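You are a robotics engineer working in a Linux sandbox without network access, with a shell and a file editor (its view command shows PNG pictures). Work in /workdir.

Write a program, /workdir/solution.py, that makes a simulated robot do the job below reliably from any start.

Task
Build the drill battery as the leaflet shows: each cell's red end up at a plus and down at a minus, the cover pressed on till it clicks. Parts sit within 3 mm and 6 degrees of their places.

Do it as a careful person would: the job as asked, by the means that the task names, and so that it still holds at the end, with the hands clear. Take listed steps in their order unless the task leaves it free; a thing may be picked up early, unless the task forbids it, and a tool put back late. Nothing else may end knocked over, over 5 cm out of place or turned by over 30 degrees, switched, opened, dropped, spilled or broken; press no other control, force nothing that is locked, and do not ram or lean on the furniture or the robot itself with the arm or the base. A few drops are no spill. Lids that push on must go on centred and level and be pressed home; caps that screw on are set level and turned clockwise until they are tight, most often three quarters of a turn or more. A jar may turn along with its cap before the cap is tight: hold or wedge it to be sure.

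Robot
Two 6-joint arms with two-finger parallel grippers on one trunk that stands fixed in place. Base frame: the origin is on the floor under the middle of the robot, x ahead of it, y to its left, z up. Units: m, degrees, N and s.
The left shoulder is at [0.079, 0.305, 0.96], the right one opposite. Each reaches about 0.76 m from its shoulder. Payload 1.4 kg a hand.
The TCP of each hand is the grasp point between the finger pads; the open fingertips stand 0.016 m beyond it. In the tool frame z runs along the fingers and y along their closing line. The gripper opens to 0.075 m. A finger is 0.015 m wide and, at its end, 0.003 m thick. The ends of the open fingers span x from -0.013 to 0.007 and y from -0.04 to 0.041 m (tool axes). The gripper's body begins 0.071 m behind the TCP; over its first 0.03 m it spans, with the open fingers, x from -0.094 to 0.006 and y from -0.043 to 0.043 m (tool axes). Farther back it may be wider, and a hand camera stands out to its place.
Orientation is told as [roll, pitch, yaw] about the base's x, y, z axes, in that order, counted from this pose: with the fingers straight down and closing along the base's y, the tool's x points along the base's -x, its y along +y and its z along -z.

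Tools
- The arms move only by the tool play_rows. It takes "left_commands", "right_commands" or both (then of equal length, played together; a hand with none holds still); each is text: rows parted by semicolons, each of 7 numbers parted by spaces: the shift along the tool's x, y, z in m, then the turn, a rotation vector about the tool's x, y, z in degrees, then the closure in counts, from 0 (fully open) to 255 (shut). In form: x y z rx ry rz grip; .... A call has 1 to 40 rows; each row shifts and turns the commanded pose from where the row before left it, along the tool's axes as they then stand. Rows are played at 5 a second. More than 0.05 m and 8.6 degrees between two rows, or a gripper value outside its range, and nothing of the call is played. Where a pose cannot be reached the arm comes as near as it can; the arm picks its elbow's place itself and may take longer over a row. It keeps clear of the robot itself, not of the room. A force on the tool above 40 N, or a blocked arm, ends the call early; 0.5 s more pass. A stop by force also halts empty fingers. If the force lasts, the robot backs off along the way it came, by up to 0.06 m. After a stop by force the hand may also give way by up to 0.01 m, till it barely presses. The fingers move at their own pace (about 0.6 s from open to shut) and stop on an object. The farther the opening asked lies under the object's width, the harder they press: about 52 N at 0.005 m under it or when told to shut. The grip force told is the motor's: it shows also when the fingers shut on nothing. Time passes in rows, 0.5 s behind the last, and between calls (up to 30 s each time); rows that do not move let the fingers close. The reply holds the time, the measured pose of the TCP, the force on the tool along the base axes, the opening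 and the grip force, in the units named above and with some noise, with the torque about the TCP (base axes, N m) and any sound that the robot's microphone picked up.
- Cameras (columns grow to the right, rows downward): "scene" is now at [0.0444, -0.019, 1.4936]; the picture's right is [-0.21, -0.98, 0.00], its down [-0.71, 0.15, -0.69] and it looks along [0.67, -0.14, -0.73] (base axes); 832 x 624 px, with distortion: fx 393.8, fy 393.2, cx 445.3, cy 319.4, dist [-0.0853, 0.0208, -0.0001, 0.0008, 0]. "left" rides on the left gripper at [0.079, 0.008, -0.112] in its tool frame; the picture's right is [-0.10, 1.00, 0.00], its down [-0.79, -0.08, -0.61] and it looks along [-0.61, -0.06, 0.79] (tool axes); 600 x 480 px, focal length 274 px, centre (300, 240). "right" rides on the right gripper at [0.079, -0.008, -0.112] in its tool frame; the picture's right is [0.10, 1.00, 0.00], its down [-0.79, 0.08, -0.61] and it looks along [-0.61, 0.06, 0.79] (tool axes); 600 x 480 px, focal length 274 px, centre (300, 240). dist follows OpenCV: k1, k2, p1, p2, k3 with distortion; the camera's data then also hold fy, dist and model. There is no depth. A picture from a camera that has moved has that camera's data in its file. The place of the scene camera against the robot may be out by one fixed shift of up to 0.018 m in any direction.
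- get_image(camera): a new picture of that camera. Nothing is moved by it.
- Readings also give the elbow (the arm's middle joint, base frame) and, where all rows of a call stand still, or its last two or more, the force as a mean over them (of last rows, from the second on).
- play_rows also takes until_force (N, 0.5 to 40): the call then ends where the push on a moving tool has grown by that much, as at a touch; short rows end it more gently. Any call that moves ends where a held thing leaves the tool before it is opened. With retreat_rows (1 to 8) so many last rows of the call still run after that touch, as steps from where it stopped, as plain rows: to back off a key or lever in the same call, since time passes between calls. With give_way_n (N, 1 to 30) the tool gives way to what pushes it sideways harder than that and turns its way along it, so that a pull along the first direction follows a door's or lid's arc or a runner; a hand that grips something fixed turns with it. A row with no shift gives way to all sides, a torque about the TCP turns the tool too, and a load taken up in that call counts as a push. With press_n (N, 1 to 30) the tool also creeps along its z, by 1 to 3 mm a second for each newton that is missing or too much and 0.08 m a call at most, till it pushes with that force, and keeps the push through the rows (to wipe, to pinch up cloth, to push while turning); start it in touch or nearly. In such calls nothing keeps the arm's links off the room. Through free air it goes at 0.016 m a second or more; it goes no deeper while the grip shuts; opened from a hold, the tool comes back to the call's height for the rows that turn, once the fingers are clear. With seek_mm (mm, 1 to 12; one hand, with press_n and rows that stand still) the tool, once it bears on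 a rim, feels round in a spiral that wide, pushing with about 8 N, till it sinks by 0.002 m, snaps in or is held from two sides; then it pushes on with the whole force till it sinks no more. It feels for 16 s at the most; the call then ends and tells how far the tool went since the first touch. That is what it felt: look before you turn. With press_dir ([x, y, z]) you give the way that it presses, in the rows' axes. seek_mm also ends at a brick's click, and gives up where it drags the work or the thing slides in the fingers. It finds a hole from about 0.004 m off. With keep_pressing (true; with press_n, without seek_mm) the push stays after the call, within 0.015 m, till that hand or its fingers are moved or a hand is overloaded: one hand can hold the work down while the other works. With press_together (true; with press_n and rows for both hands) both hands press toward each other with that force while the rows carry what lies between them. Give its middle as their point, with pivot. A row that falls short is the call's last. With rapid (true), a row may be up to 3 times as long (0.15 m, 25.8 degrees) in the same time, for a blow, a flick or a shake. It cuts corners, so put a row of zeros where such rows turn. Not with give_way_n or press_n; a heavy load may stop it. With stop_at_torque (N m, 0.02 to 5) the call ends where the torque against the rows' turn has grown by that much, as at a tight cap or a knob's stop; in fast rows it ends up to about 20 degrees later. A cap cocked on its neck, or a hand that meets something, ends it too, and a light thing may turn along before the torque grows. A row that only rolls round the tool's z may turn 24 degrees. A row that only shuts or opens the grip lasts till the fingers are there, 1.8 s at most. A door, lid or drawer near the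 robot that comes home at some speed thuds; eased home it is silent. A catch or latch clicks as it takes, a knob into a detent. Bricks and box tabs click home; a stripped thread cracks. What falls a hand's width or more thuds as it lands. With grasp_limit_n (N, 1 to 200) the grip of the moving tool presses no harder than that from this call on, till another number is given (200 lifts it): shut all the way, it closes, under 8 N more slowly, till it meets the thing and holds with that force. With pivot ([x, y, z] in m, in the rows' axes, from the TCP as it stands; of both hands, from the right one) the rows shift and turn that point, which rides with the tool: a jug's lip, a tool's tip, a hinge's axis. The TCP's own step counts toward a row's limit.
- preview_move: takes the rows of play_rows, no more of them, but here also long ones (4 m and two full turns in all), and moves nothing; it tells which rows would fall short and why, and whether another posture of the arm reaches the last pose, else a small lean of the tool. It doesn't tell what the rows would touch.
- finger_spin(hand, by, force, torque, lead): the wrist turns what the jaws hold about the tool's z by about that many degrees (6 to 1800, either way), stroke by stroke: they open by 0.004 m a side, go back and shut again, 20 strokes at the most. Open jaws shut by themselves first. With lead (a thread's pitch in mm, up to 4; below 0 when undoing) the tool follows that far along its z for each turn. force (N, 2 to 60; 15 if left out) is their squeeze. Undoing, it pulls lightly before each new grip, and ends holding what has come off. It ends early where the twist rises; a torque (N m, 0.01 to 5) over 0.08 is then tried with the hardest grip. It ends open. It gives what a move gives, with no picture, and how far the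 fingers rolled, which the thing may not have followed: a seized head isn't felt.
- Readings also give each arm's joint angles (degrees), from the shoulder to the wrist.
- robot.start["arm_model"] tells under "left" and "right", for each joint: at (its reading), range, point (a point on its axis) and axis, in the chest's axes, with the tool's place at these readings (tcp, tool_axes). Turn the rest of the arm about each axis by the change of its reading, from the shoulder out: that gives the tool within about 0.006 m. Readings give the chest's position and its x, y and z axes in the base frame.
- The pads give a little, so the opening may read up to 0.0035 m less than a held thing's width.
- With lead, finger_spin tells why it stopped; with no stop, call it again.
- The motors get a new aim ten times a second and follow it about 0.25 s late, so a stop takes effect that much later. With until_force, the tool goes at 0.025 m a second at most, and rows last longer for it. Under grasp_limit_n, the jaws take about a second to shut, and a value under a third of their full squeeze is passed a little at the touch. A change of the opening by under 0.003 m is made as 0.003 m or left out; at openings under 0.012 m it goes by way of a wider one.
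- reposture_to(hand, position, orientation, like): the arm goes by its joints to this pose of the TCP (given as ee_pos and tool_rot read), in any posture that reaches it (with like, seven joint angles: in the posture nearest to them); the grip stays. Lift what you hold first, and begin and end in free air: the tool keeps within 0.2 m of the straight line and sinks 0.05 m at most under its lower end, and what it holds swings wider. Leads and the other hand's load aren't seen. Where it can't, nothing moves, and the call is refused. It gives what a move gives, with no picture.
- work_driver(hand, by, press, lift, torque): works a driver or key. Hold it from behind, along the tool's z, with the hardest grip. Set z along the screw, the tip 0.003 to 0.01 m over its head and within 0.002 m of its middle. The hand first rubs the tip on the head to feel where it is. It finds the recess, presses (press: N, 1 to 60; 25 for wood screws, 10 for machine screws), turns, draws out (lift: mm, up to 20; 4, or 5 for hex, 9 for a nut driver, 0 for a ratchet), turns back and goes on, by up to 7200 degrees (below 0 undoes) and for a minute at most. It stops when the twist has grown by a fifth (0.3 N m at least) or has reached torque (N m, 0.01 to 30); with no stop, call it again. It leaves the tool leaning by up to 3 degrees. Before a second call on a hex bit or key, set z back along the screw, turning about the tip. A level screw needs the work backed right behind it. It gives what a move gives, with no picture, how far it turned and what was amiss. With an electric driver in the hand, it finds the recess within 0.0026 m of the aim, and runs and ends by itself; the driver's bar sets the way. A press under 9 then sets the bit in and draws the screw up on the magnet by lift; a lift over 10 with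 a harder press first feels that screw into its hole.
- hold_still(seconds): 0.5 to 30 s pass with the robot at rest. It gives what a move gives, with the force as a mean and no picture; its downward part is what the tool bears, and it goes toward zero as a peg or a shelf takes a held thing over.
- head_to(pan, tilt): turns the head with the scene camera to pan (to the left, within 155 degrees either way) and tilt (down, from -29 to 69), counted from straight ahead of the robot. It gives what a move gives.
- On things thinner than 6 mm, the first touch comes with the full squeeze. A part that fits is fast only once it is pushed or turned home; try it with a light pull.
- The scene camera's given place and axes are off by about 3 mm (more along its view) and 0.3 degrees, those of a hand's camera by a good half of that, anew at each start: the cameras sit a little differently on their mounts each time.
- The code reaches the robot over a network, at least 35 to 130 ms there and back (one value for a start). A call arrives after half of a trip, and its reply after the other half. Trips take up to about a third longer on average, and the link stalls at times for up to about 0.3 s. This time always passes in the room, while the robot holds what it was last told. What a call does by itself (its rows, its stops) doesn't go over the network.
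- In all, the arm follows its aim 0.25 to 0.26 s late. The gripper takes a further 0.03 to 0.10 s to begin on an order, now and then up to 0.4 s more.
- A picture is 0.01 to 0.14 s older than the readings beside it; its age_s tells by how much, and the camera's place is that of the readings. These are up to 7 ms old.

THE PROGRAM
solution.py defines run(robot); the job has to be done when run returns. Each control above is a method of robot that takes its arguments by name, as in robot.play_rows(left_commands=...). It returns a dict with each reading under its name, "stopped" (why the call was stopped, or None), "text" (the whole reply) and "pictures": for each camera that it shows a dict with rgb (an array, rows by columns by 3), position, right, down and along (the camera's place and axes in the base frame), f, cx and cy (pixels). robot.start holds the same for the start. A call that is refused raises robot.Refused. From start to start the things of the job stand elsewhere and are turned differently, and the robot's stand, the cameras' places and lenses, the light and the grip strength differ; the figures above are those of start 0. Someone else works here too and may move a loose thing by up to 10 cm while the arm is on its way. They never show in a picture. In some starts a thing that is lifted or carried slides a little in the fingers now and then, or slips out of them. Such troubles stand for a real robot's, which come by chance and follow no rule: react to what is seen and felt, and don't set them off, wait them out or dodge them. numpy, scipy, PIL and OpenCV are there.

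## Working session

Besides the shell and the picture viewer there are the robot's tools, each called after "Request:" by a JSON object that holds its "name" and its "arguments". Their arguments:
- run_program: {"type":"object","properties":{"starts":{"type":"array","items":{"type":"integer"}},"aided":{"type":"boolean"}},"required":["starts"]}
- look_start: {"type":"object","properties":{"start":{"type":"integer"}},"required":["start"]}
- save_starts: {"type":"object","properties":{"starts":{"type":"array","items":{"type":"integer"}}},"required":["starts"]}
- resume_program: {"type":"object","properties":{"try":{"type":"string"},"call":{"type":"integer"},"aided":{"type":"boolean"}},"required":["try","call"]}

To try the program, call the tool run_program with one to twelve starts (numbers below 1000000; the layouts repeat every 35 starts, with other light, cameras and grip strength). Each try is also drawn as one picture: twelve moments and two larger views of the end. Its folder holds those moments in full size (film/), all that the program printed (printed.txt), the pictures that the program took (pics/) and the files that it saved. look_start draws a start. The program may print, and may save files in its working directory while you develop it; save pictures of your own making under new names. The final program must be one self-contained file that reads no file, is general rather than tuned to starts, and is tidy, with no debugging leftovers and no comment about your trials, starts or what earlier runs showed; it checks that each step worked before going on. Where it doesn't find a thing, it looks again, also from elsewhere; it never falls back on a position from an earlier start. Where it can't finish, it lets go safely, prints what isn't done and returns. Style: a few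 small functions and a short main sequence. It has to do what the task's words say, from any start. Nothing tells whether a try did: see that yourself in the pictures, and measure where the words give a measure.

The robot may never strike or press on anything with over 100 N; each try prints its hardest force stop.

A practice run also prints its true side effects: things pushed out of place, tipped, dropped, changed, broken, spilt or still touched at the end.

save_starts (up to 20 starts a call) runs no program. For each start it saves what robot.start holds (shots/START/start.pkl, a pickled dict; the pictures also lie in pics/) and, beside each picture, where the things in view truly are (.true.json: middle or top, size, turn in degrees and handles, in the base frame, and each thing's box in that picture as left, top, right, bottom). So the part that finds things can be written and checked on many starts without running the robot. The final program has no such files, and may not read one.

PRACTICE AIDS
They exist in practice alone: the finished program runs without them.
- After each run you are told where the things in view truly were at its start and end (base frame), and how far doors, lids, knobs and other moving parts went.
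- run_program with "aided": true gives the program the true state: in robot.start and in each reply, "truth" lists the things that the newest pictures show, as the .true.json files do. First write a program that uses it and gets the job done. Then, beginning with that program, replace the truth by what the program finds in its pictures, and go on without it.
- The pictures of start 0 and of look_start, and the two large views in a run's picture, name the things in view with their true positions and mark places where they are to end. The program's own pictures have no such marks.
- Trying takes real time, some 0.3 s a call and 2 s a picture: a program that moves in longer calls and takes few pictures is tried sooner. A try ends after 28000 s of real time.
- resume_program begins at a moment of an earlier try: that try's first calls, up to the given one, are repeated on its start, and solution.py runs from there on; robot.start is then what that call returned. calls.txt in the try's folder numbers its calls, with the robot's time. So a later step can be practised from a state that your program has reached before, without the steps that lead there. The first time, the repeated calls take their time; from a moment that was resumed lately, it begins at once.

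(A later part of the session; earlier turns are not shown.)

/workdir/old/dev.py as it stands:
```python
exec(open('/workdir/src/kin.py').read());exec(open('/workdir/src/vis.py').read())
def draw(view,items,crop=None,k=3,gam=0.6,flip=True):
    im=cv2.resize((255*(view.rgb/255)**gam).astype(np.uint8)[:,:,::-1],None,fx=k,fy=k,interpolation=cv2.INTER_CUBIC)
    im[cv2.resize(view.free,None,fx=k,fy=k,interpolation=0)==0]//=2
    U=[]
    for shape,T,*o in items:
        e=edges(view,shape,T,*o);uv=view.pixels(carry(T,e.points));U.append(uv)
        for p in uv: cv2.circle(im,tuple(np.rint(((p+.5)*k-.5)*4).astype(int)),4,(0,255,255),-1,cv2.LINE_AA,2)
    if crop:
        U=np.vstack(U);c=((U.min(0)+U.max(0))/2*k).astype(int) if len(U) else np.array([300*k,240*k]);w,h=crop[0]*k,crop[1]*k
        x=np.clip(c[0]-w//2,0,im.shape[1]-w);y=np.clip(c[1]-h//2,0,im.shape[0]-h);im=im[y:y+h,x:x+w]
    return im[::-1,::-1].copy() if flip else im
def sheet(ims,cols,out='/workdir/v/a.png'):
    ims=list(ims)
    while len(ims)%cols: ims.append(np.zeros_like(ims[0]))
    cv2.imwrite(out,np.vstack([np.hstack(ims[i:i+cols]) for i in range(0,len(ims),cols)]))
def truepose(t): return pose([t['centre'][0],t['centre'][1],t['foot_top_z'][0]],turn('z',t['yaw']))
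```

```bash
cd /workdir && cat parts/g_job.py parts/z_debug.py build.py dev.py t4.py
```

```text
# ---------------------------------------------------------------- the job

Fitting = namedtuple("Fitting", "clear gates release weights")
CELL_FITTING = Fitting(0.07, (0.049, 0.0295), 0.016, np.array([1000, 1000, 350, 25, 25, 2]))
FITTINGS = {
    CASE.name: Fitting(0.05, (), -0.002, np.array([300, 300, 300, 25, 25, 20])),
    BOARD.name: Fitting(0.04, (0.014,), -0.002, np.array([1000, 1000, 350, 20, 40, 68])),
    COVER.name: Fitting(0.09, (0.042, 0.03, 0.011), -0.002, np.array([1000, 1000, 350, 35, 45, 68])),
}
BOARD_SEAT, COVER_SEAT = shift(z=FLOOR + CELL_LENGTH), shift(z=LEDGE)
LOOSE = (0.02, 0.02, 0.02, 0.1, 0.1, 0.1)


def seat_of(pocket):
    return shift(pocket.x / 1000, pocket.y / 1000, FLOOR)


def unknown(solids, T):
    return [solid._replace(colour=UNKNOWN) for solid in placed(solids, T)]


class Job:
    def __init__(self, robot):
        self.robot = robot
        self.arms = [Arm(robot, side) for side in ("left", "right")]
        self.case, self.board, self.cover = Thing(CASE), Thing(BOARD), Thing(COVER)
        self.things = []

    def solids(self, *left_out):
        return [PLATFORM] + [solid for thing in self.things if thing not in left_out for solid in thing.hull()]

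    # ------------------------------------------------------------ moving

    def travel(self, arm, goal, load=()):
        """Swings the arm to joint angles, arching as high as it takes to clear everything."""
        count = int(np.abs((goal - arm.q) * [1.5, 1.5, 1.5, 1, 1, 1]).max() / 5) + 3
        share = (1 - np.cos(np.linspace(0, np.pi, count + 1)[1:, None])) / 2
        for arch in (0, 3, 6, 10, 15, 22, 30):
            path = arm.q + share * (goal - arm.q) - arch * np.sin(np.pi * share) ** 0.6 * [0, 1, 0, -0.7, 0, 0]
            path = path.clip(LOWEST - 2, HIGHEST + 2)
            gaps = clearance(arm.tool(np.vstack([arm.q, path])), arm.width, self.solids(), load)
            if gaps.min() > min(0.02, gaps[0] - 0.002, gaps[-1] - 0.002):
                break
        note("travel", arm.side, "arch", arch, "gap %.3f" % gaps.min(), goal.round())  #DBG
        arm.follow(path)

    def park(self, arms):
        for arm in arms:
            if np.abs(arm.q - PARKED).max() > 5:
                self.travel(arm, PARKED)

    def go(self, arm, goal, load=()):
        self.park([other for other in self.arms if other is not arm])
        self.travel(arm, arm.joints(goal), load)

    # ------------------------------------------------------------ looking

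    def survey(self):
        self.park(self.arms)
        self.robot.head_to(pan=0, tilt=56)
        view = View(self.robot.get_image(camera="scene")["pictures"]["scene"])
        self.things = chart(view, [self.case, self.board, self.cover])
        note("survey", [(t.kind.name[-6:], (t.pose[:2, 3] * 1000).round().tolist()) for t in self.things])  #DBG

    def sight(self, arm, view, thing, span=24, load=()):
        """Finds a thing that stands on the bench in the hand's picture, and renews its pose."""
        round_ = thing.kind in CELLS
        socket = [SOCKET] * round_
        prior = inv(view.pose) @ thing.pose
        free = view.free.copy()
        for points in fingers(arm.width) + [PALM] + list(load):
            view.hide(carry(inv(arm.eye()), points))
        guesses = [prior] if round_ or span < 20 else prior @ turn("z", np.array([-6, -3, 0, 3, 6]))
        rough = match(view, thing.shape() + socket, guesses, span, 2 if round_ else 3)
        if not round_ and (not rough or rough[0].score < 0.62):
            places = [thing.pose[:2, 3] + (x, y) for x, y in product((-0.025, 0, 0.025), repeat=2)]
            found = spot(view, thing.shape(), thing.pose[2, 3], places, yaw_of(thing.pose) + np.arange(-20, 21, 10), 50, 6)
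            note("wide", found.score, mm(inv(thing.pose) @ found.pose))  #DBG
            prior = inv(view.pose) @ found.pose
            rough = match(view, thing.shape(), [prior], 8, 3)
        if not rough:
            return False
        slack = (0.02, 0.02, 0.02, 0.005, 0.005, 0.001) if round_ else LOOSE
        others = unknown(thing.shape()[len(thing.kind.shape):], rough[0].pose)
        fit = refine(view, thing.kind.shape + socket, rough[0].pose, prior, slack, others, 0.001 if round_ else 0.002)
        keep("sight", thing, arm, np.packbits(view.free), fit, rough[0], prior)  #DBG
        view.free = free
        note("sight", thing.kind.name[-6:], "%.2f %.2f" % (rough[0].score, fit.score), mm(inv(thing.pose) @ view.pose @ fit.pose))  #DBG
        if fit.score < 0.3 or rough[0].score < 0.5:
            return False
        sway = 0.05 if round_ else 0.015
        known, across = (thing.pose, 1) if thing.charted is None else (thing.charted, 0.005)
        spread = [across, across, 0.004 if round_ else 0.001, sway, sway, 9 if round_ else 8 * across]
        arm.sightings.append((arm.q, fit.pose, level(known, BENCH + (0.003 if thing is self.case else 0.002 * round_)), spread))
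        arm.calibrate()
        view.pose = arm.tool() @ arm.eye()
        thing.pose = view.pose @ fit.pose
        if round_:
            top = carry(thing.pose, [(0, 0, 0.038)])[0]
            thing.pose = shift(*top) @ turn("z", yaw_of(thing.pose)) @ shift(z=-0.038)
        return True

    def in_hand(self, arm, view, thing, held):
        """The pose of the held thing in the tool's frame, as the hand's picture shows it."""
        round_ = thing.kind in CELLS
        prior = inv(arm.eye()) @ held
        free = view.free.copy()
        for points in [] if round_ else fingers(arm.width) + [PALM]:
            view.hide(carry(inv(arm.eye()), points))
        rough = match(view, thing.shape(), [prior], 20, 2 if round_ else 3)[0]
        slack = (0.01, 0.01, 0.01, 0.01, 0.01, 0.001) if round_ else LOOSE
        fit = refine(view, thing.kind.shape, rough.pose, prior, slack, gap=0.001 if round_ else 0.002)
        keep("held", thing, arm, np.packbits(view.free), fit, rough, prior)  #DBG
        view.free = free
        note("held", thing.kind.name[-6:], "%.2f %.2f" % (rough.score, fit.score), mm(inv(prior) @ fit.pose))  #DBG
        if fit.score < 0.25:
            raise Setback("the %s is not seen in the hand" % thing.kind.name)
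        return arm.eye() @ fit.pose

    def get_bearings(self, arm):
        """Looks at the case and at one more part, to learn how far the arm's readings are off."""
        near = min((self.board, self.cover), key=lambda part: apart(part.pose, arm.tool(PARKED)))
        for thing in (near, self.case):
            tools = shift(*thing.pose[:2, 3], BENCH + 0.125) @ turn("z", SPINS)[:, None] @ turn("y", -TILTS) @ DOWN
            cost = stance_cost(arm, tools, 0.02, WIDEST, self.solids()) + (TILTS / 35) ** 2
            self.go(arm, tools[np.unravel_index(cost.argmin(), cost.shape)])
            self.sight(arm, arm.look(), thing, span=60)
        note("errors", arm.side, arm.errors * np.repeat([1, 1000], 6))  #DBG

    # ------------------------------------------------------------ handling

    def take(self, thing, plan):
        """Picks a thing up; returns its pose in the tool's frame."""
        arm = plan.arm
        if not arm.sightings:
            self.get_bearings(arm)
        thing.pose = plan.start
        arm.set_opening(plan.grip.opening)
        self.go(arm, shift(z=LIFT) @ thing.pose @ plan.grasp)
        if not self.sight(arm, arm.look(), thing, span=40):
            raise Setback("the %s is not where it was" % thing.kind.name)
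        arm.glide(shift(z=0.028) @ thing.pose @ plan.grasp)
        if not self.sight(arm, arm.look(), thing):
            raise Setback("the %s is not where it was" % thing.kind.name)
        arm.glide(thing.pose @ plan.grasp, 0.008)
        arm.settle(thing.pose @ plan.grasp, np.eye(4), np.array([500, 700, 500, 25, 25, 25]), 1.5)
        held = inv(arm.tool()) @ thing.pose
        note("grasp", mm(inv(plan.grasp) @ inv(held)))  #DBG
        arm.grip(0)
        note("width", arm.width)  #DBG
        self.things.remove(thing)
        thing.charted = None
        arm.glide(shift(z=LIFT) @ arm.tool())
        return held

    def aim_at(self, arm, thing, held, seat):
        """Looks at the held thing and the case together; returns the thing's pose in the tool's frame."""
        view = arm.look()
        held = self.in_hand(arm, view, thing, held)
        found = inv(arm.eye()) @ held
        if not self.sight(arm, view, self.case, 18, [carry(held, corners([solid])) for solid in thing.kind.hull]):
            raise Setback("the case is not where it was")
        if thing.kind in CELLS:
            arm.centrings.append(found @ [0, 0, 0.038, 1])
        held = arm.eye() @ found
        note("aim", mm(inv(self.case.pose @ seat) @ arm.tool() @ held))  #DBG
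        return held

    def fit(self, thing, seat, plan):
        arm, fitting = plan.arm, FITTINGS.get(thing.kind.name, CELL_FITTING)
        seat = seat @ turn("z", yaw_of(inv(self.case.pose @ seat) @ plan.goal))
        held = self.take(thing, plan)

        def over(height):
            return self.case.pose @ seat @ shift(z=height)

        self.go(arm, over(fitting.clear) @ inv(held), [carry(held, corners(thing.kind.hull))])
        held = self.aim_at(arm, thing, held, seat)
        gates, fix = fitting.gates, np.eye(4)
        for attempt in range(6):
            for gate in gates:
                arm.glide(over(gate) @ inv(held @ fix), 0.008)
                last = gate == gates[-1]
                if last:
                    held = self.aim_at(arm, thing, held, seat)
                arm.settle(over(gate), held @ fix, fitting.weights, 1.0 if last else 1.8)
                note("gate", mm(inv(over(0)) @ arm.tool() @ held @ fix))  #DBG
            self.aim_at(arm, thing, held, seat)  #DBG
            arm.glide(over(fitting.release) @ inv(held @ fix), 0.004, touching=True)
            note("down", mm(inv(over(0)) @ arm.tool() @ held @ fix), arm.reply[arm.side + "_contact_force"])  #DBG
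            keep("down", arm, attempt, seat)  #DBG
            short = (inv(over(fitting.release)) @ arm.tool() @ held @ fix)[2, 3]
            if short < 0.006:
                break
            held = self.aim_at(arm, thing, held, seat)
            high = (inv(over(MOUTH - FLOOR)) @ arm.tool() @ held)[2, 3]
            ray = unit((inv(held) @ arm.eye())[:3, 3])
            if abs(high) < 0.005 and thing.kind in CELLS:
                fix, gates = shift(*-ray * high / max(ray[2], 0.5)), gates[-1:]
            note("BLOCKED", mm(fix))  #DBG
        else:
            raise Setback("the %s does not go in" % thing.kind.name)
        arm.grip(plan.grip.width + 0.01)
        self.case.charted = None
        self.case.parts.append((thing.kind, seat))
        arm.glide(shift(z=0.04) @ arm.tool())
        self.sight(arm, arm.look(), self.case, 18)

    def fill(self, row):
        for pocket in row:
            kind, seat = PLUS_CELL if pocket.plus else MINUS_CELL, seat_of(pocket)
            goal = self.case.pose @ seat @ shift(z=CELL_FITTING.release)
            options = [(plan_transfer(self.arms, kind, cell.pose, goal, 0.05, self.solids(cell)), cell)
                       for cell in self.things if cell.kind is kind]
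            plan, cell = min(options, key=lambda option: option[0].cost)
            note("== pocket", pocket, plan.arm.side, "cost %.1f" % plan.cost, "tilt %.0f" % (180 - lean_of(plan.grasp)))  #DBG
            self.fit(cell, seat, plan)

    def add(self, part, seat):
        plan = plan_transfer(self.arms, part.kind, part.pose, self.case.pose @ seat,
                             FITTINGS[part.kind.name].clear, self.solids(part))
        note("==", part.kind.name, plan.arm.side, "cost %.1f" % plan.cost, plan.grip, "tilt %.0f" % (180 - lean_of(plan.grasp)))  #DBG
        self.fit(part, seat, plan)


def run(robot):
    job = Job(robot)
    job.survey()
    for row in ROWS:
        job.fill(row)
    job.add(job.board, BOARD_SEAT)
    job.add(job.cover, COVER_SEAT)
    job.park(job.arms)
import pickle as _pickle
_LOG=[];_TXT=[]
np.set_printoptions(precision=2,suppress=True,linewidth=200)
def mm(T):
    t=twist(T);return np.r_[t[:3]*1000,np.degrees(t[3:])].round(1)
_ROBOT=[None,0,0.]
def note(*a):
    with open('notes.txt','a') as f: print('[%d %.0f]'%(_ROBOT[1],_ROBOT[2]),*a,file=f)
def trace(kind,arm,*a):
    r=arm.reply
    if kind=='play':
        _LOG.append((kind,arm.side,arm.q.copy(),a[0].copy(),r[arm.side+'_contact_force'],r[arm.side+'_wrist_torque'],r.get(arm.side+'_mean force'),_ROBOT[1]))
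        extra=[l for l in r['text'].split('\n') if not l.startswith(("clock","left_","right_","chest","head ","left joints","right joints"))]
        if extra or r['stopped']: note('TEXT',r['stopped'],extra)
    else: _LOG.append((kind,arm.side,arm.drag.copy(),*a,_ROBOT[1]))
def _plain(x):
    if isinstance(x,Kind): return x.name
    if isinstance(x,Thing): return dict(kind=x.kind.name,pose=x.pose,parts=_plain(x.parts))
    if isinstance(x,Arm): return dict(side=x.side,q=x.q.copy(),aim=x.aim.copy(),errors=x.errors.copy(),mount=x.mount,width=x.width,drag=x.drag.copy())
    if isinstance(x,(tuple,list)): return [_plain(y) for y in x]
    return x.copy() if isinstance(x,np.ndarray) else x
def keep(*a): _LOG.append((*_plain(a),_ROBOT[1]))
class _Spy:
    def __init__(s,r): s.r=r;s.start=r.start;s.Refused=r.Refused;s.truth=r.start.get('truth')
    def __getattr__(s,n):
        def call(**k):
            _ROBOT[1]+=1
            r=getattr(s.r,n)(**k);_ROBOT[2]=r.get('clock',_ROBOT[2])
            if n=='get_image':
                s.truth=r.get('truth');p=dict(r['pictures'][k['camera']])
                _LOG.append(('pic',k['camera'],p,s.truth,_ROBOT[1]))
            return r
        return call
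_run=run
def run(robot):
    _ROBOT[0]=_Spy(robot)
    try: _run(_ROBOT[0])
    finally:
        for k,l in enumerate(_LOG):
            if l[0]=='pic': l[2]['rgb']=cv2.imencode('.png',np.ascontiguousarray(l[2]['rgb']))[1]
        _pickle.dump(_LOG,open('log.pkl','wb'))
import glob,sys,re
final='final' in sys.argv
extra=[a for a in sys.argv[1:] if a.endswith('.py')]
files=sorted(glob.glob('/workdir/parts/[a-y]_*.py'))+extra+([] if final else ['/workdir/parts/z_debug.py'])
text='\n\n'.join(open(f).read() for f in files)
if final: text=''.join(l for l in text.splitlines(True) if '#DBG' not in l)
open('/workdir/solution.py','w').write(text);compile(text,'solution.py','exec');print(len(text.splitlines()),'lines')
import pickle,sys,glob,os,json,time
for _f in sorted(glob.glob('/workdir/parts/[a-y]_*.py')): exec(compile(open(_f).read(),_f,'exec'))
np.set_printoptions(precision=4,suppress=True,linewidth=170)
def draw(view,items,crop=None,k=3,gam=0.6,flip=True,gap=0.002):
    im=cv2.resize((255*(view.rgb/255)**gam).astype(np.uint8)[:,:,::-1],None,fx=k,fy=k,interpolation=cv2.INTER_CUBIC)
    m=cv2.resize(view.free,None,fx=k,fy=k,interpolation=0)==0
    im[m]=im[m]*[1,.7,.7]
    U=[]
    for shape,T,*o in items:
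        e=visible_edges(view,shape,T,o[0] if o else (),gap);uv=view.pixels(carry(T,e.points));U.append(uv)
        for p in uv: cv2.circle(im,tuple(np.rint(((p+.5)*k-.5)*4).astype(int)),3 if k>1 else 1,(0,255,255),-1,cv2.LINE_AA,2)
    if crop:
        U=np.vstack(U) if U else [];c=((U.min(0)+U.max(0))/2*k).astype(int) if len(U) else np.array([300*k,240*k],int);w,h=int(crop[0]*k),int(crop[1]*k)
        x=np.clip(c[0]-w//2,0,im.shape[1]-w);y=np.clip(c[1]-h//2,0,im.shape[0]-h);im=im[y:y+h,x:x+w]
    return im[::-1,::-1].copy() if flip else im
def label(im,t): cv2.putText(im,str(t),(4,16),0,0.5,(0,255,255),1,cv2.LINE_AA);return im
def sheet(ims,cols,out='/workdir/v/a.png'):
    ims=list(ims)
    while len(ims)%cols: ims.append(np.zeros_like(ims[0]))
    cv2.imwrite(out,np.vstack([np.hstack(ims[i:i+cols]) for i in range(0,len(ims),cols)]))
def truepose(t): return shift(t['centre'][0],t['centre'][1],t['foot_top_z'][0])@turn('z',t['yaw'] if t['name']!='battery cell' else 0)
def readpose(r,side): return pose(r[side+'_ee_pos'],Rotation.from_euler('xyz',r[side+'_tool_rot'],degrees=True))@DOWN
def mm(T): t=twist(T);return np.r_[t[:3]*1000,np.degrees(t[3:])].round(1)
def load(d):
    L=pickle.load(open(d+'/log.pkl','rb'))
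    for l in L:
        if l[0]=='pic': l[2]['rgb']=cv2.imdecode(l[2]['rgb'],1)
    return L
def surveys(): return sorted(glob.glob('/workdir/runs/008_*')+glob.glob('/workdir/runs/009_*'),key=lambda d:int(d.split('start')[1]))
class FakeRobot:
    def __init__(s,k=0): s.start=pickle.load(open(f'/workdir/shots/{k}/start.pkl','rb'))
KINDS={k.name:k for k in (CASE,BOARD,COVER,MAT,LEAFLET,PLUS_CELL,MINUS_CELL)}
def tilt_of(p): return round(float(np.degrees(np.arccos(-p.grasp[2,2]))*np.sign(-p.grasp[2,0] or 1)*-1))
def note(*a): pass
def keep(*a): pass
def trace(*a): pass
def fits(L,tags=('sight','held')):
    out=[];pic=None
    for l in L:
        if l[0]=='pic': pic=l
        if l[0] in tags:
            out.append(dict(tag=l[0],thing=l[1],arm=l[2],free=l[3],fit=Fit(*l[4]),rough=Fit(*l[5]),prior=l[6],call=l[-1],pic=pic[2],truth=pic[3]))
    return out
def view_of(f):
    v=View(f['pic']);v.free=np.unpackbits(f['free']).reshape(v.free.shape);return v
def thing_of(f):
    t=Thing(KINDS[f['thing']['kind']],f['thing']['pose']);t.parts=[(KINDS[k],s) for k,s in f['thing']['parts']];return t
from dev import *
W=pickle.load(open('v/worlds.pkl','rb'));R=FakeRobot();arms=[Arm(R,s) for s in('left','right')]
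f=lambda p:'%s%.1f/%d'%(p.arm.side[0],p.cost,tilt_of(p)) if p.arm else '--'
def on_mat(mat,T): return (np.abs(carry(inv(mat.pose)@T,list(product((-.055,.055),(-.015,.015),[0])))[...,:2])<(.075,.13)).all((-1,-2))
for s,w in W.items():
    T=[Thing(KINDS[n],p) for n,p in w];g=lambda K:[t for t in T if t.kind is K][0]
    case,board,cover,mat,leaf=g(CASE),g(BOARD),g(COVER),g(MAT),g(LEAFLET);t0=time.time()
    sol=lambda *ex:[PLATFORM]+[h for t in T if t not in ex for h in t.hull()]
    cells=[t for t in T if t.kind in CELLS]
    spots=np.array([mat.pose@shift(x,y,.003)@turn('z',a) for x in(-.04,-.018,.005) for y in np.arange(-.06,.061,.03) for a in SPINS])
    spots=np.r_[[case.pose],spots[on_mat(mat,spots)]]
    b=plan_transfers(arms,BOARD,board.pose,spots@BOARD_SEAT,.04,sol(board,case,*cells))
    c=plan_transfers(arms,COVER,cover.pose,spots@COVER_SEAT,.09,sol(cover,board,case,*cells))
    m=plan_transfers(arms,CASE,case.pose,spots,.05,sol(case))
    out=costs(b)+costs(c);tot=out+0.5*costs(m)+1;tot[0]=out[0]+1.5*(not on_mat(mat,case.pose));k=tot.argmin();j=out.argmin()
    d=lambda k:'%s %s %s %s'%(mm(inv(mat.pose)@spots[k])[[0,1,5]].round(),f(m[k])+(str(m[k].grip.point[0]) if m[k].arm else ''),f(b[k]),f(c[k]))
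    print(s,'stay',f(b[0]),f(c[0]),on_mat(mat,case.pose),'| best',k>0,d(k),'| ideal',d(j),'%.1fs'%(time.time()-t0))
```

View /workdir/start0/pics/000_scene.png

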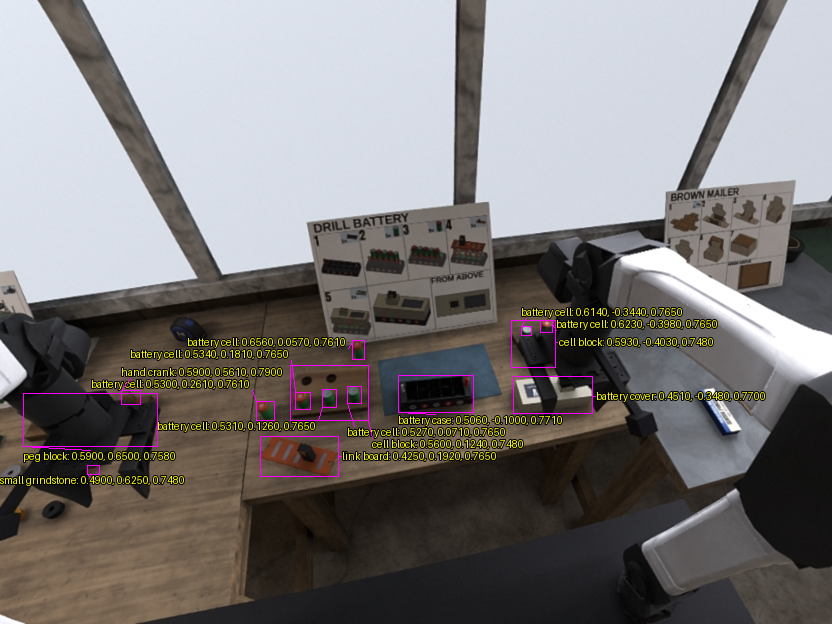

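```bash
cd /workdir && ls runs && cat runs/011_start8/notes.txt | head -120 && python t4.py
```

```text
002_start1
003_start0
004_start0
005_start18
006_start0
006_start3
006_start7
007_start18
008_start0
008_start1
008_start2
008_start3
008_start4
008_start5
008_start6
008_start7
008_start8
008_start9
009_start11
009_start13
009_start14
009_start15
009_start17
009_start18
009_start19
010_start8
011_start8
012_start3
012_start8
013_start8
[0 0] travel left arch 0 gap 0.109 [-50.  -5. 103.  72.  90.   0.]
[1 4] travel right arch 0 gap 0.110 [-50.  -5. 103.  72.  90.   0.]
[4 9] chart case 0.74 [ 443.3  -93.2  743.    -0.    -0.  -129.7]
[4 9] chart link board 0.87 [362.4  80.2 740.    0.    0.  -80.9]
[4 9] chart cover 0.77 [ 367.2 -362.8  740.    -0.    -0.   -91.9]
[4 9] survey [('case', [443.0, -93.0]), (' board', [362.0, 80.0]), ('cover', [367.0, -363.0]), ('eaflet', [617.0, -73.0]), ('mat', [504.0, -120.0]), ('end up', [611.0, 187.0]), ('end up', [597.0, -352.0]), ('end up', [583.0, 127.0]), ('d down', [510.0, -303.0]), ('d down', [473.0, 127.0]), ('d down', [472.0, 72.0]), ('d down', [452.0, -303.0]), ('d down', [448.0, -413.0]), ('end up', [450.0, -358.0]), ('end up', [345.0, 233.0])]
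[4 9] == pocket Pocket(x=-50, y=12.5, plus=False) right cost 0.4 tilt 20
[4 9] travel right arch 0 gap 0.049 [-12.  23. 103.  54.  90.   3.]
[6 21] sight cover 0.74 0.88 [-9.9  5.5 -1.3 -0.7  1.2  1.3]
[6 21] travel right arch 0 gap 0.048 [28. 42. 72. 56. 89. -2.]
[8 25] sight case 0.79 0.70 [-1.7 -0.9  1.7 -0.8 -0.1  3.1]
[8 25] errors right [-0.16  0.31  0.06 -1.06  1.33  1.29 -8.65 -2.93  3.45  0.53 -0.03 -0.11]
[8 25] travel right arch 0 gap 0.047 [ 0. 37. 87. 37. 89. -1.]
[10 29] sight d down 0.88 0.55 [-3.4 -3.6  7.8 -0.  -0.  -0. ]
[12 30] sight d down 0.90 0.53 [-0.4  1.2 -2.5 -0.  -0.  -0. ]
[13 32] grasp [-1.1  0.7  0.4  0.2 -0.1 -0. ]
[14 33] width 0.0211
[15 35] travel right arch 0 gap 0.020 [ 28.  49.  62.  59.  72. -55.]
[17 39] held d down 0.75 0.57 [ 2.8  1.3 -3.1 -0.1 -0.1  0. ]
[17 39] sight case 0.82 0.57 [-3.5 -2.2 -2.  -0.   1.4 -0.5]
[17 39] aim [-2.3 -1.  67.7  0.   2.   0.3]
[19 42] gate [ 0.4  1.1 46.5 -0.3 -0.3  3.7]
[21 44] held d down 0.72 0.50 [ 0.4 -0.  -0.4 -0.   0.1 -0. ]
[21 44] sight case 0.81 0.58 [ 0.5  2.7 -0.   0.1 -0.3 -0.6]
[21 44] aim [ 5.   3.  32.  -0.  -0.7  1. ]
[27 50] gate [ 0.9  0.7 28.7 -0.7  0.5  0.9]
[28 50] held d down 0.71 0.53 [ 0.7  0.1 -0.9 -0.1  0.3  0. ]
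[28 50] sight case 0.84 0.54 [-0.7 -0.8  0.5  0.1  0.2  0.1]
[28 50] aim [ 1.1  0.3 27.6 -0.7  0.9  0.8]
[29 53] down [-2.4 -0.7 15.7 -0.1  0.4 -0.4] [-0.7, 0.4, 2.8]
[32 55] sight case 0.86 0.56 [ 0.3  0.4  0.8 -0.2  0.3  0. ]
[32 55] == pocket Pocket(x=-25, y=12.5, plus=True) right cost 0.4 tilt 15
[32 55] travel right arch 0 gap 0.042 [ -8.  31.  95.  48. 102.  64.]
[34 64] sight end up 0.80 0.58 [ 5.4 -1.8 -1.6  0.   0.   0. ]
[36 66] sight end up 0.85 0.63 [-2.3  0.3  1.  -0.  -0.   0. ]
[37 68] grasp [ 0.1  1.3 -0.3  0.2  0.4 -0.2]
[38 69] width 0.0211
[39 71] travel right arch 3 gap 0.028 [ 28.  43.  72.  51.  82. -25.]
[41 78] held end up 0.77 0.45 [-2.4  1.3  1.  -0.3 -0.1 -0. ]
[41 78] sight case 0.77 0.77 [-1.2 -0.3 -1.1 -1.  -0.7  0.8]
[41 78] aim [-4.1  1.  73.9 -1.6 -0.6 -0.9]
[43 81] gate [ 1.3  0.7 49.7  0.  -0.6  4.1]
[45 82] held end up 0.71 0.44 [ 0.2  0.1 -0.2  0.  -0.  -0. ]
[45 82] sight case 0.72 0.74 [ 1.2  2.1 -0.1  0.2 -0.  -0.6]
[45 82] aim [ 1.1  3.1 29.   0.3  0.2  1.1]
[46 84] gate [-0.   0.2 28.6 -0.3  0.5  1.4]
[47 84] held end up 0.72 0.46 [-0.2 -0.   0.3 -0.  -0.  -0. ]
[47 84] sight case 0.74 0.74 [-0.5  0.1  0.7  0.1 -0.   0.2]
[47 84] aim [-0.3  0.5 28.7 -0.3  0.4  1.2]
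[48 86] down [-1.1  1.1 15.9  0.1  0.1 -0.1] [-2.5, -0.3, 2.2]
[51 89] sight case 0.80 0.67 [ 0.  -0.2  0.6 -0.   0.2 -0. ]
[51 89] == pocket Pocket(x=0, y=12.5, plus=False) right cost 0.3 tilt 15
[51 89] travel right arch 0 gap 0.039 [ -1.  28. 100.  37.  87.  -3.]
[53 93] sight d down 0.85 0.55 [-5.8 -1.   9.7 -0.  -0.   0. ]
[55 95] sight d down 0.87 0.58 [ 0.8  1.6 -3.6 -0.  -0.  -0. ]
[56 97] grasp [-1.4  1.1 -1.  -0.1 -0.1 -0.1]
[57 98] width 0.0211
[58 100] travel right arch 0 gap 0.028 [ 26.  39.  79.  49.  81. -27.]
[60 104] held d down 0.78 0.41 [ 4.6  1.6 -4.   0.1  0.  -0. ]
[60 104] sight case 0.80 0.72 [-0.3 -1.4 -2.1 -0.5 -0.3  0.4]
[60 104] aim [ 3.5  1.3 69.9 -0.3 -0.4 -0.2]
[62 106] gate [ 1.  -0.5 47.9  0.1 -0.1 -1.3]
[64 108] held d down 0.74 0.34 [ 0.3  0.  -0.3  0.1  0.  -0. ]
[64 108] sight case 0.83 0.63 [-0.1  1.5  0.   0.4 -0.4 -0.2]
[64 108] aim [ 1.   1.  29.3  0.4 -0.5 -0.1]
[65 109] gate [-0.6 -0.5 29.3  0.  -0.2 -1.5]
[66 109] held d down 0.74 0.36 [-0.   0.   0.   0.1  0.  -0. ]
[66 109] sight case 0.85 0.65 [ 0.3  0.9  0.4  0.1 -0.1 -0.2]
[66 109] aim [ 0.3  0.7 29.2  0.2 -0.4 -1.3]
[67 111] down [-1.   0.7 17.5  0.2  0.1 -0.1] [0.4, 0.9, 2.9]
[70 114] sight case 0.83 0.59 [-0.8 -0.6  0.8  0.   0.8  0.1]
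[70 114] == pocket Pocket(x=25, y=12.5, plus=True) right cost 0.5 tilt 25
[70 114] travel right arch 0 gap 0.045 [-5. 53. 59. 44. 92.  7.]
[72 119] sight end up 0.73 0.58 [ 5.9  0.  -3.  -0.   0.  -0. ]
[74 121] sight end up 0.74 0.57 [-0.4  1.2  0.2 -0.   0.   0. ]
[76 124] grasp [-1.4 -0.4 -0.3  0.3 -0.7  0. ]
[77 125] width 0.0209
[78 127] travel right arch 0 gap 0.027 [ 22.  26. 101.  31.  75. -29.]
[80 131] held end up 0.78 0.40 [-1.2 -0.6  2.3 -0.1  0.   0. ]
[80 131] sight case 0.86 0.67 [-0.7 -1.2 -0.9  0.3 -0.3 -0. ]
[80 131] aim [-1.9 -3.8 74.1 -0.3 -0.2  0. ]
[83 135] gate [-1.6 -0.8 47.4 -0.4 -0.1  2.6]
[85 136] held end up 0.70 0.42 [ 1.9 -0.  -1.3 -0.2  0.1  0. ]
[85 136] sight case 0.88 0.67 [ 1.1 -0.3  0.1  0.4 -0.6 -0.3]
[85 136] aim [ 3.  -1.6 27.4 -0.2 -0.2  0.3]
[88 140] gate [ 0.1  0.3 29.1  0.9  0.  -1.1]
[89 140] held end up 0.69 0.36 [-0.1  0.1  0.1  0.   0.   0. ]
[89 140] sight case 0.84 0.66 [ 0.7  2.   0.1 -0.1 -0.1 -0.2]
[89 140] aim [ 1.   2.5 29.5  1.  -0.1 -0.8]
[90 142] down [ 0.2 -0.2 16.5 -0.   0.1  0.2] [0.7, 1.1, 3.6]
[93 145] sight case 0.88 0.68 [-0.6 -0.4  0.  -0.4  0.5  0.2]
[93 145] == pocket Pocket(x=50, y=12.5, plus=False) right cost 0.6 tilt 10
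[93 145] travel right arch 0 gap 0.042 [-16.  35.  88.  47.  87.  -4.]
[95 149] sight d down 0.86 0.43 [-4.  -1.3  5.5 -0.   0.  -0. ]
[97 151] sight d down 0.88 0.46 [-2.7  1.4  3.2 -0.  -0.   0. ]
[98 153] grasp [-0.   0.8 -0.4  0.2  0.1  0.3]
[99 154] width 0.0211
[100 156] travel right arch 0 gap 0.018 [ 24.  33.  87.  51.  83. -28.]
[102 160] held d down 0.65 0.50 [ 5.3  0.8 -5.5  0.  -0.  -0. ]
[102 160] sight case 0.84 0.67 [ 0.5 -1.2  0.   0.3 -0.3  0.5]
[102 160] aim [ 3.9  0.5 63.9  0.3  0.1 -0.2]
[103 161] gate [-1.6 -0.6 48.   0.1  0.  -0.3]
[105 163] held d down 0.71 0.40 [ 0.4  0.1 -0.5 -0.  -0.   0. ]
[105 163] sight case 0.85 0.67 [-0.2  0.1 -0.5  0.2 -0.2  0. ]
[105 163] aim [ 1.3  1.6 28.1  0.1 -0.4  0.1]
[107 165] gate [-0.3  0.2 28.3 -0.2 -0.1 -2.7]
[108 165] held d down 0.71 0.40 [ 0.2 -0.  -0.2  0.  -0.1 -0. ]
[108 165] sight case 0.83 0.65 [-0.1  0.7  0.3 -0.1 -0.2 -0.2]
[108 165] aim [ 0.4  1.3 28.3 -0.2 -0.4 -2.5]
[109 167] down [ 0.9 -1.3 26.  -0.3 -0.7 -0.4] [-2.9, -1.2, 7.6]
[110 167] held d down 0.71 0.42 [-0.   0.  -0.   0.1 -0.  -0. ]
[110 167] sight case 0.86 0.65 [ 0.8  0.5 -1.   0.1  0.1 -0.1]
[110 167] aim [ 2.2 -0.3 27.3 -0.2 -0.6 -0.2]
[110 167] BLOCKED [ 0.7  0.1 -1.   0.   0.   0. ]
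[112 168] held d down 0.70 0.42 [ 0.1 -0.  -0.1 -0.1  0.1  0. ]
[112 168] sight case 0.83 0.71 [-0.7 -0.5  2.1 -0.5  0.2  0.4]
[112 168] aim [-3.   2.6 28.3 -0.4  0.7 -0.4]
[113 170] gate [ 0.8 -0.3 30.3 -1.  -0.2  5.2]
[114 170] held d down 0.69 0.43 [-0.3 -0.1  0.3 -0.   0.2  0. ]
[114 170] sight case 0.84 0.68 [-0.7 -0.3 -0.5  0.6  0.1 -0.2]
0 stay l1.3/-45 r0.2/-20 True | best False [-55.  16.  88.] r0.8/-15-68 l1.3/-45 r0.2/-20 | ideal [-40.  60.  75.] r0.8/-15-68 l0.7/-35 r0.3/-25 1.4s
1 stay l1.0/5 -- False | best True [-40.  60.  75.] r1.1/-15-68 l0.2/-20 r0.3/-20 | ideal [-40.  60.  75.] r1.1/-15-68 l0.2/-20 r0.3/-20 2.4s
2 stay -- -- False | best True [-40. -60. 105.] l1.2/-2568 r0.2/-15 r0.1/-15 | ideal [-40. -60. 105.] l1.2/-2568 r0.2/-15 r0.1/-15 2.0s
3 stay r0.8/-35 -- True | best True [-18. -60.  45.] r1.4/-35-68 r0.5/-20 r1.9/5 | ideal [-18.  60.  -0.] r3.0/-55-68 l0.9/-35 r1.1/-40 1.0s
4 stay l0.9/-30 r0.1/-15 False | best True [-18.  60.   0.] r0.8/-10-68 l0.6/-30 r0.4/-20 | ideal [-77.  24. -26.] r0.7/-10-68 l0.9/-30 r0.1/-15 2.7s
5 stay l1.1/-5 r0.2/-10 True | best False [ -6.  69. -70.] r0.7/-1068 l1.1/-5 r0.2/-10 | ideal [-18.  60.   0.] r0.8/-1568 l0.3/-10 r0.2/-10 5.2s
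6 stay -- r1.7/10 False | best True [-40. -30. -75.] r1.2/-2568 l0.3/-20 r0.2/-20 | ideal [-40. -30. -75.] r1.2/-2568 l0.3/-20 r0.2/-20 2.9s
7 stay -- l0.6/-20 True | best True [-18. -60.   0.] l0.8/-15-68 l0.2/-15 r0.2/-15 | ideal [-18. -60.   0.] l0.8/-15-68 l0.2/-15 r0.2/-15 2.9s
8 stay l0.3/-25 r0.4/-15 False | best True [-40. -60. -75.] r0.8/-1068 r0.2/-15 r0.1/-15 | ideal [-40. -60. -75.] r0.8/-1068 r0.2/-15 r0.1/-15 3.3s
9 stay l0.2/-20 -- True | best True [-18. -30.  -0.] r0.8/-15-68 l0.3/-20 r0.4/-25 | ideal [-18. -30.  -0.] r0.8/-15-68 l0.3/-20 r0.4/-25 2.7s
11 stay -- -- True | best True [-18.  -0. 180.] r0.8/-1568 l2.1/-50 r2.3/-55 | ideal [-18.  -0. 180.] r0.8/-1568 l2.1/-50 r2.3/-55 0.8s
13 stay -- -- True | best True [-40.  60. 105.] l1.4/-25-68 l0.1/-15 l0.2/-20 | ideal [-40.  60.  75.] l2.8/-20-68 l0.1/-15 l0.1/-15 1.8s
14 stay r0.3/-5 r0.8/-10 True | best False [  29.   48. -121.] r0.7/-1068 r0.3/-5 r0.8/-10 | ideal [-40. -60. -75.] r0.8/-1068 r0.1/-5 r0.1/-5 4.8s
15 stay l0.9/10 l1.1/-5 True | best False [  4.  68. 125.] l0.7/-1068 l0.9/10 l1.1/-5 | ideal [-18. -30. -45.] l1.2/-15-68 l0.7/10 r0.4/-5 7.6s
17 stay -- l1.0/-40 False | best True [-18.  60. -45.] l1.6/-3568 l1.1/5 l0.9/-30 | ideal [-18. -30.   0.] -- l0.6/-30 r1.1/-40 1.4s
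18 stay -- l0.9/-15 True | best True [-40.  60. 105.] r1.1/-10-68 l0.6/5 r0.2/-10 | ideal [-40.  60. 105.] r1.1/-10-68 l0.6/5 r0.2/-10 5.3s
19 stay r0.3/-20 -- True | best True [-18. -60.  30.] r0.8/-15-68 r0.3/-10 r0.6/0 | ideal [-18.  60.  -0.] r0.9/-15-68 l0.5/-25 r0.3/-20 2.4s
```

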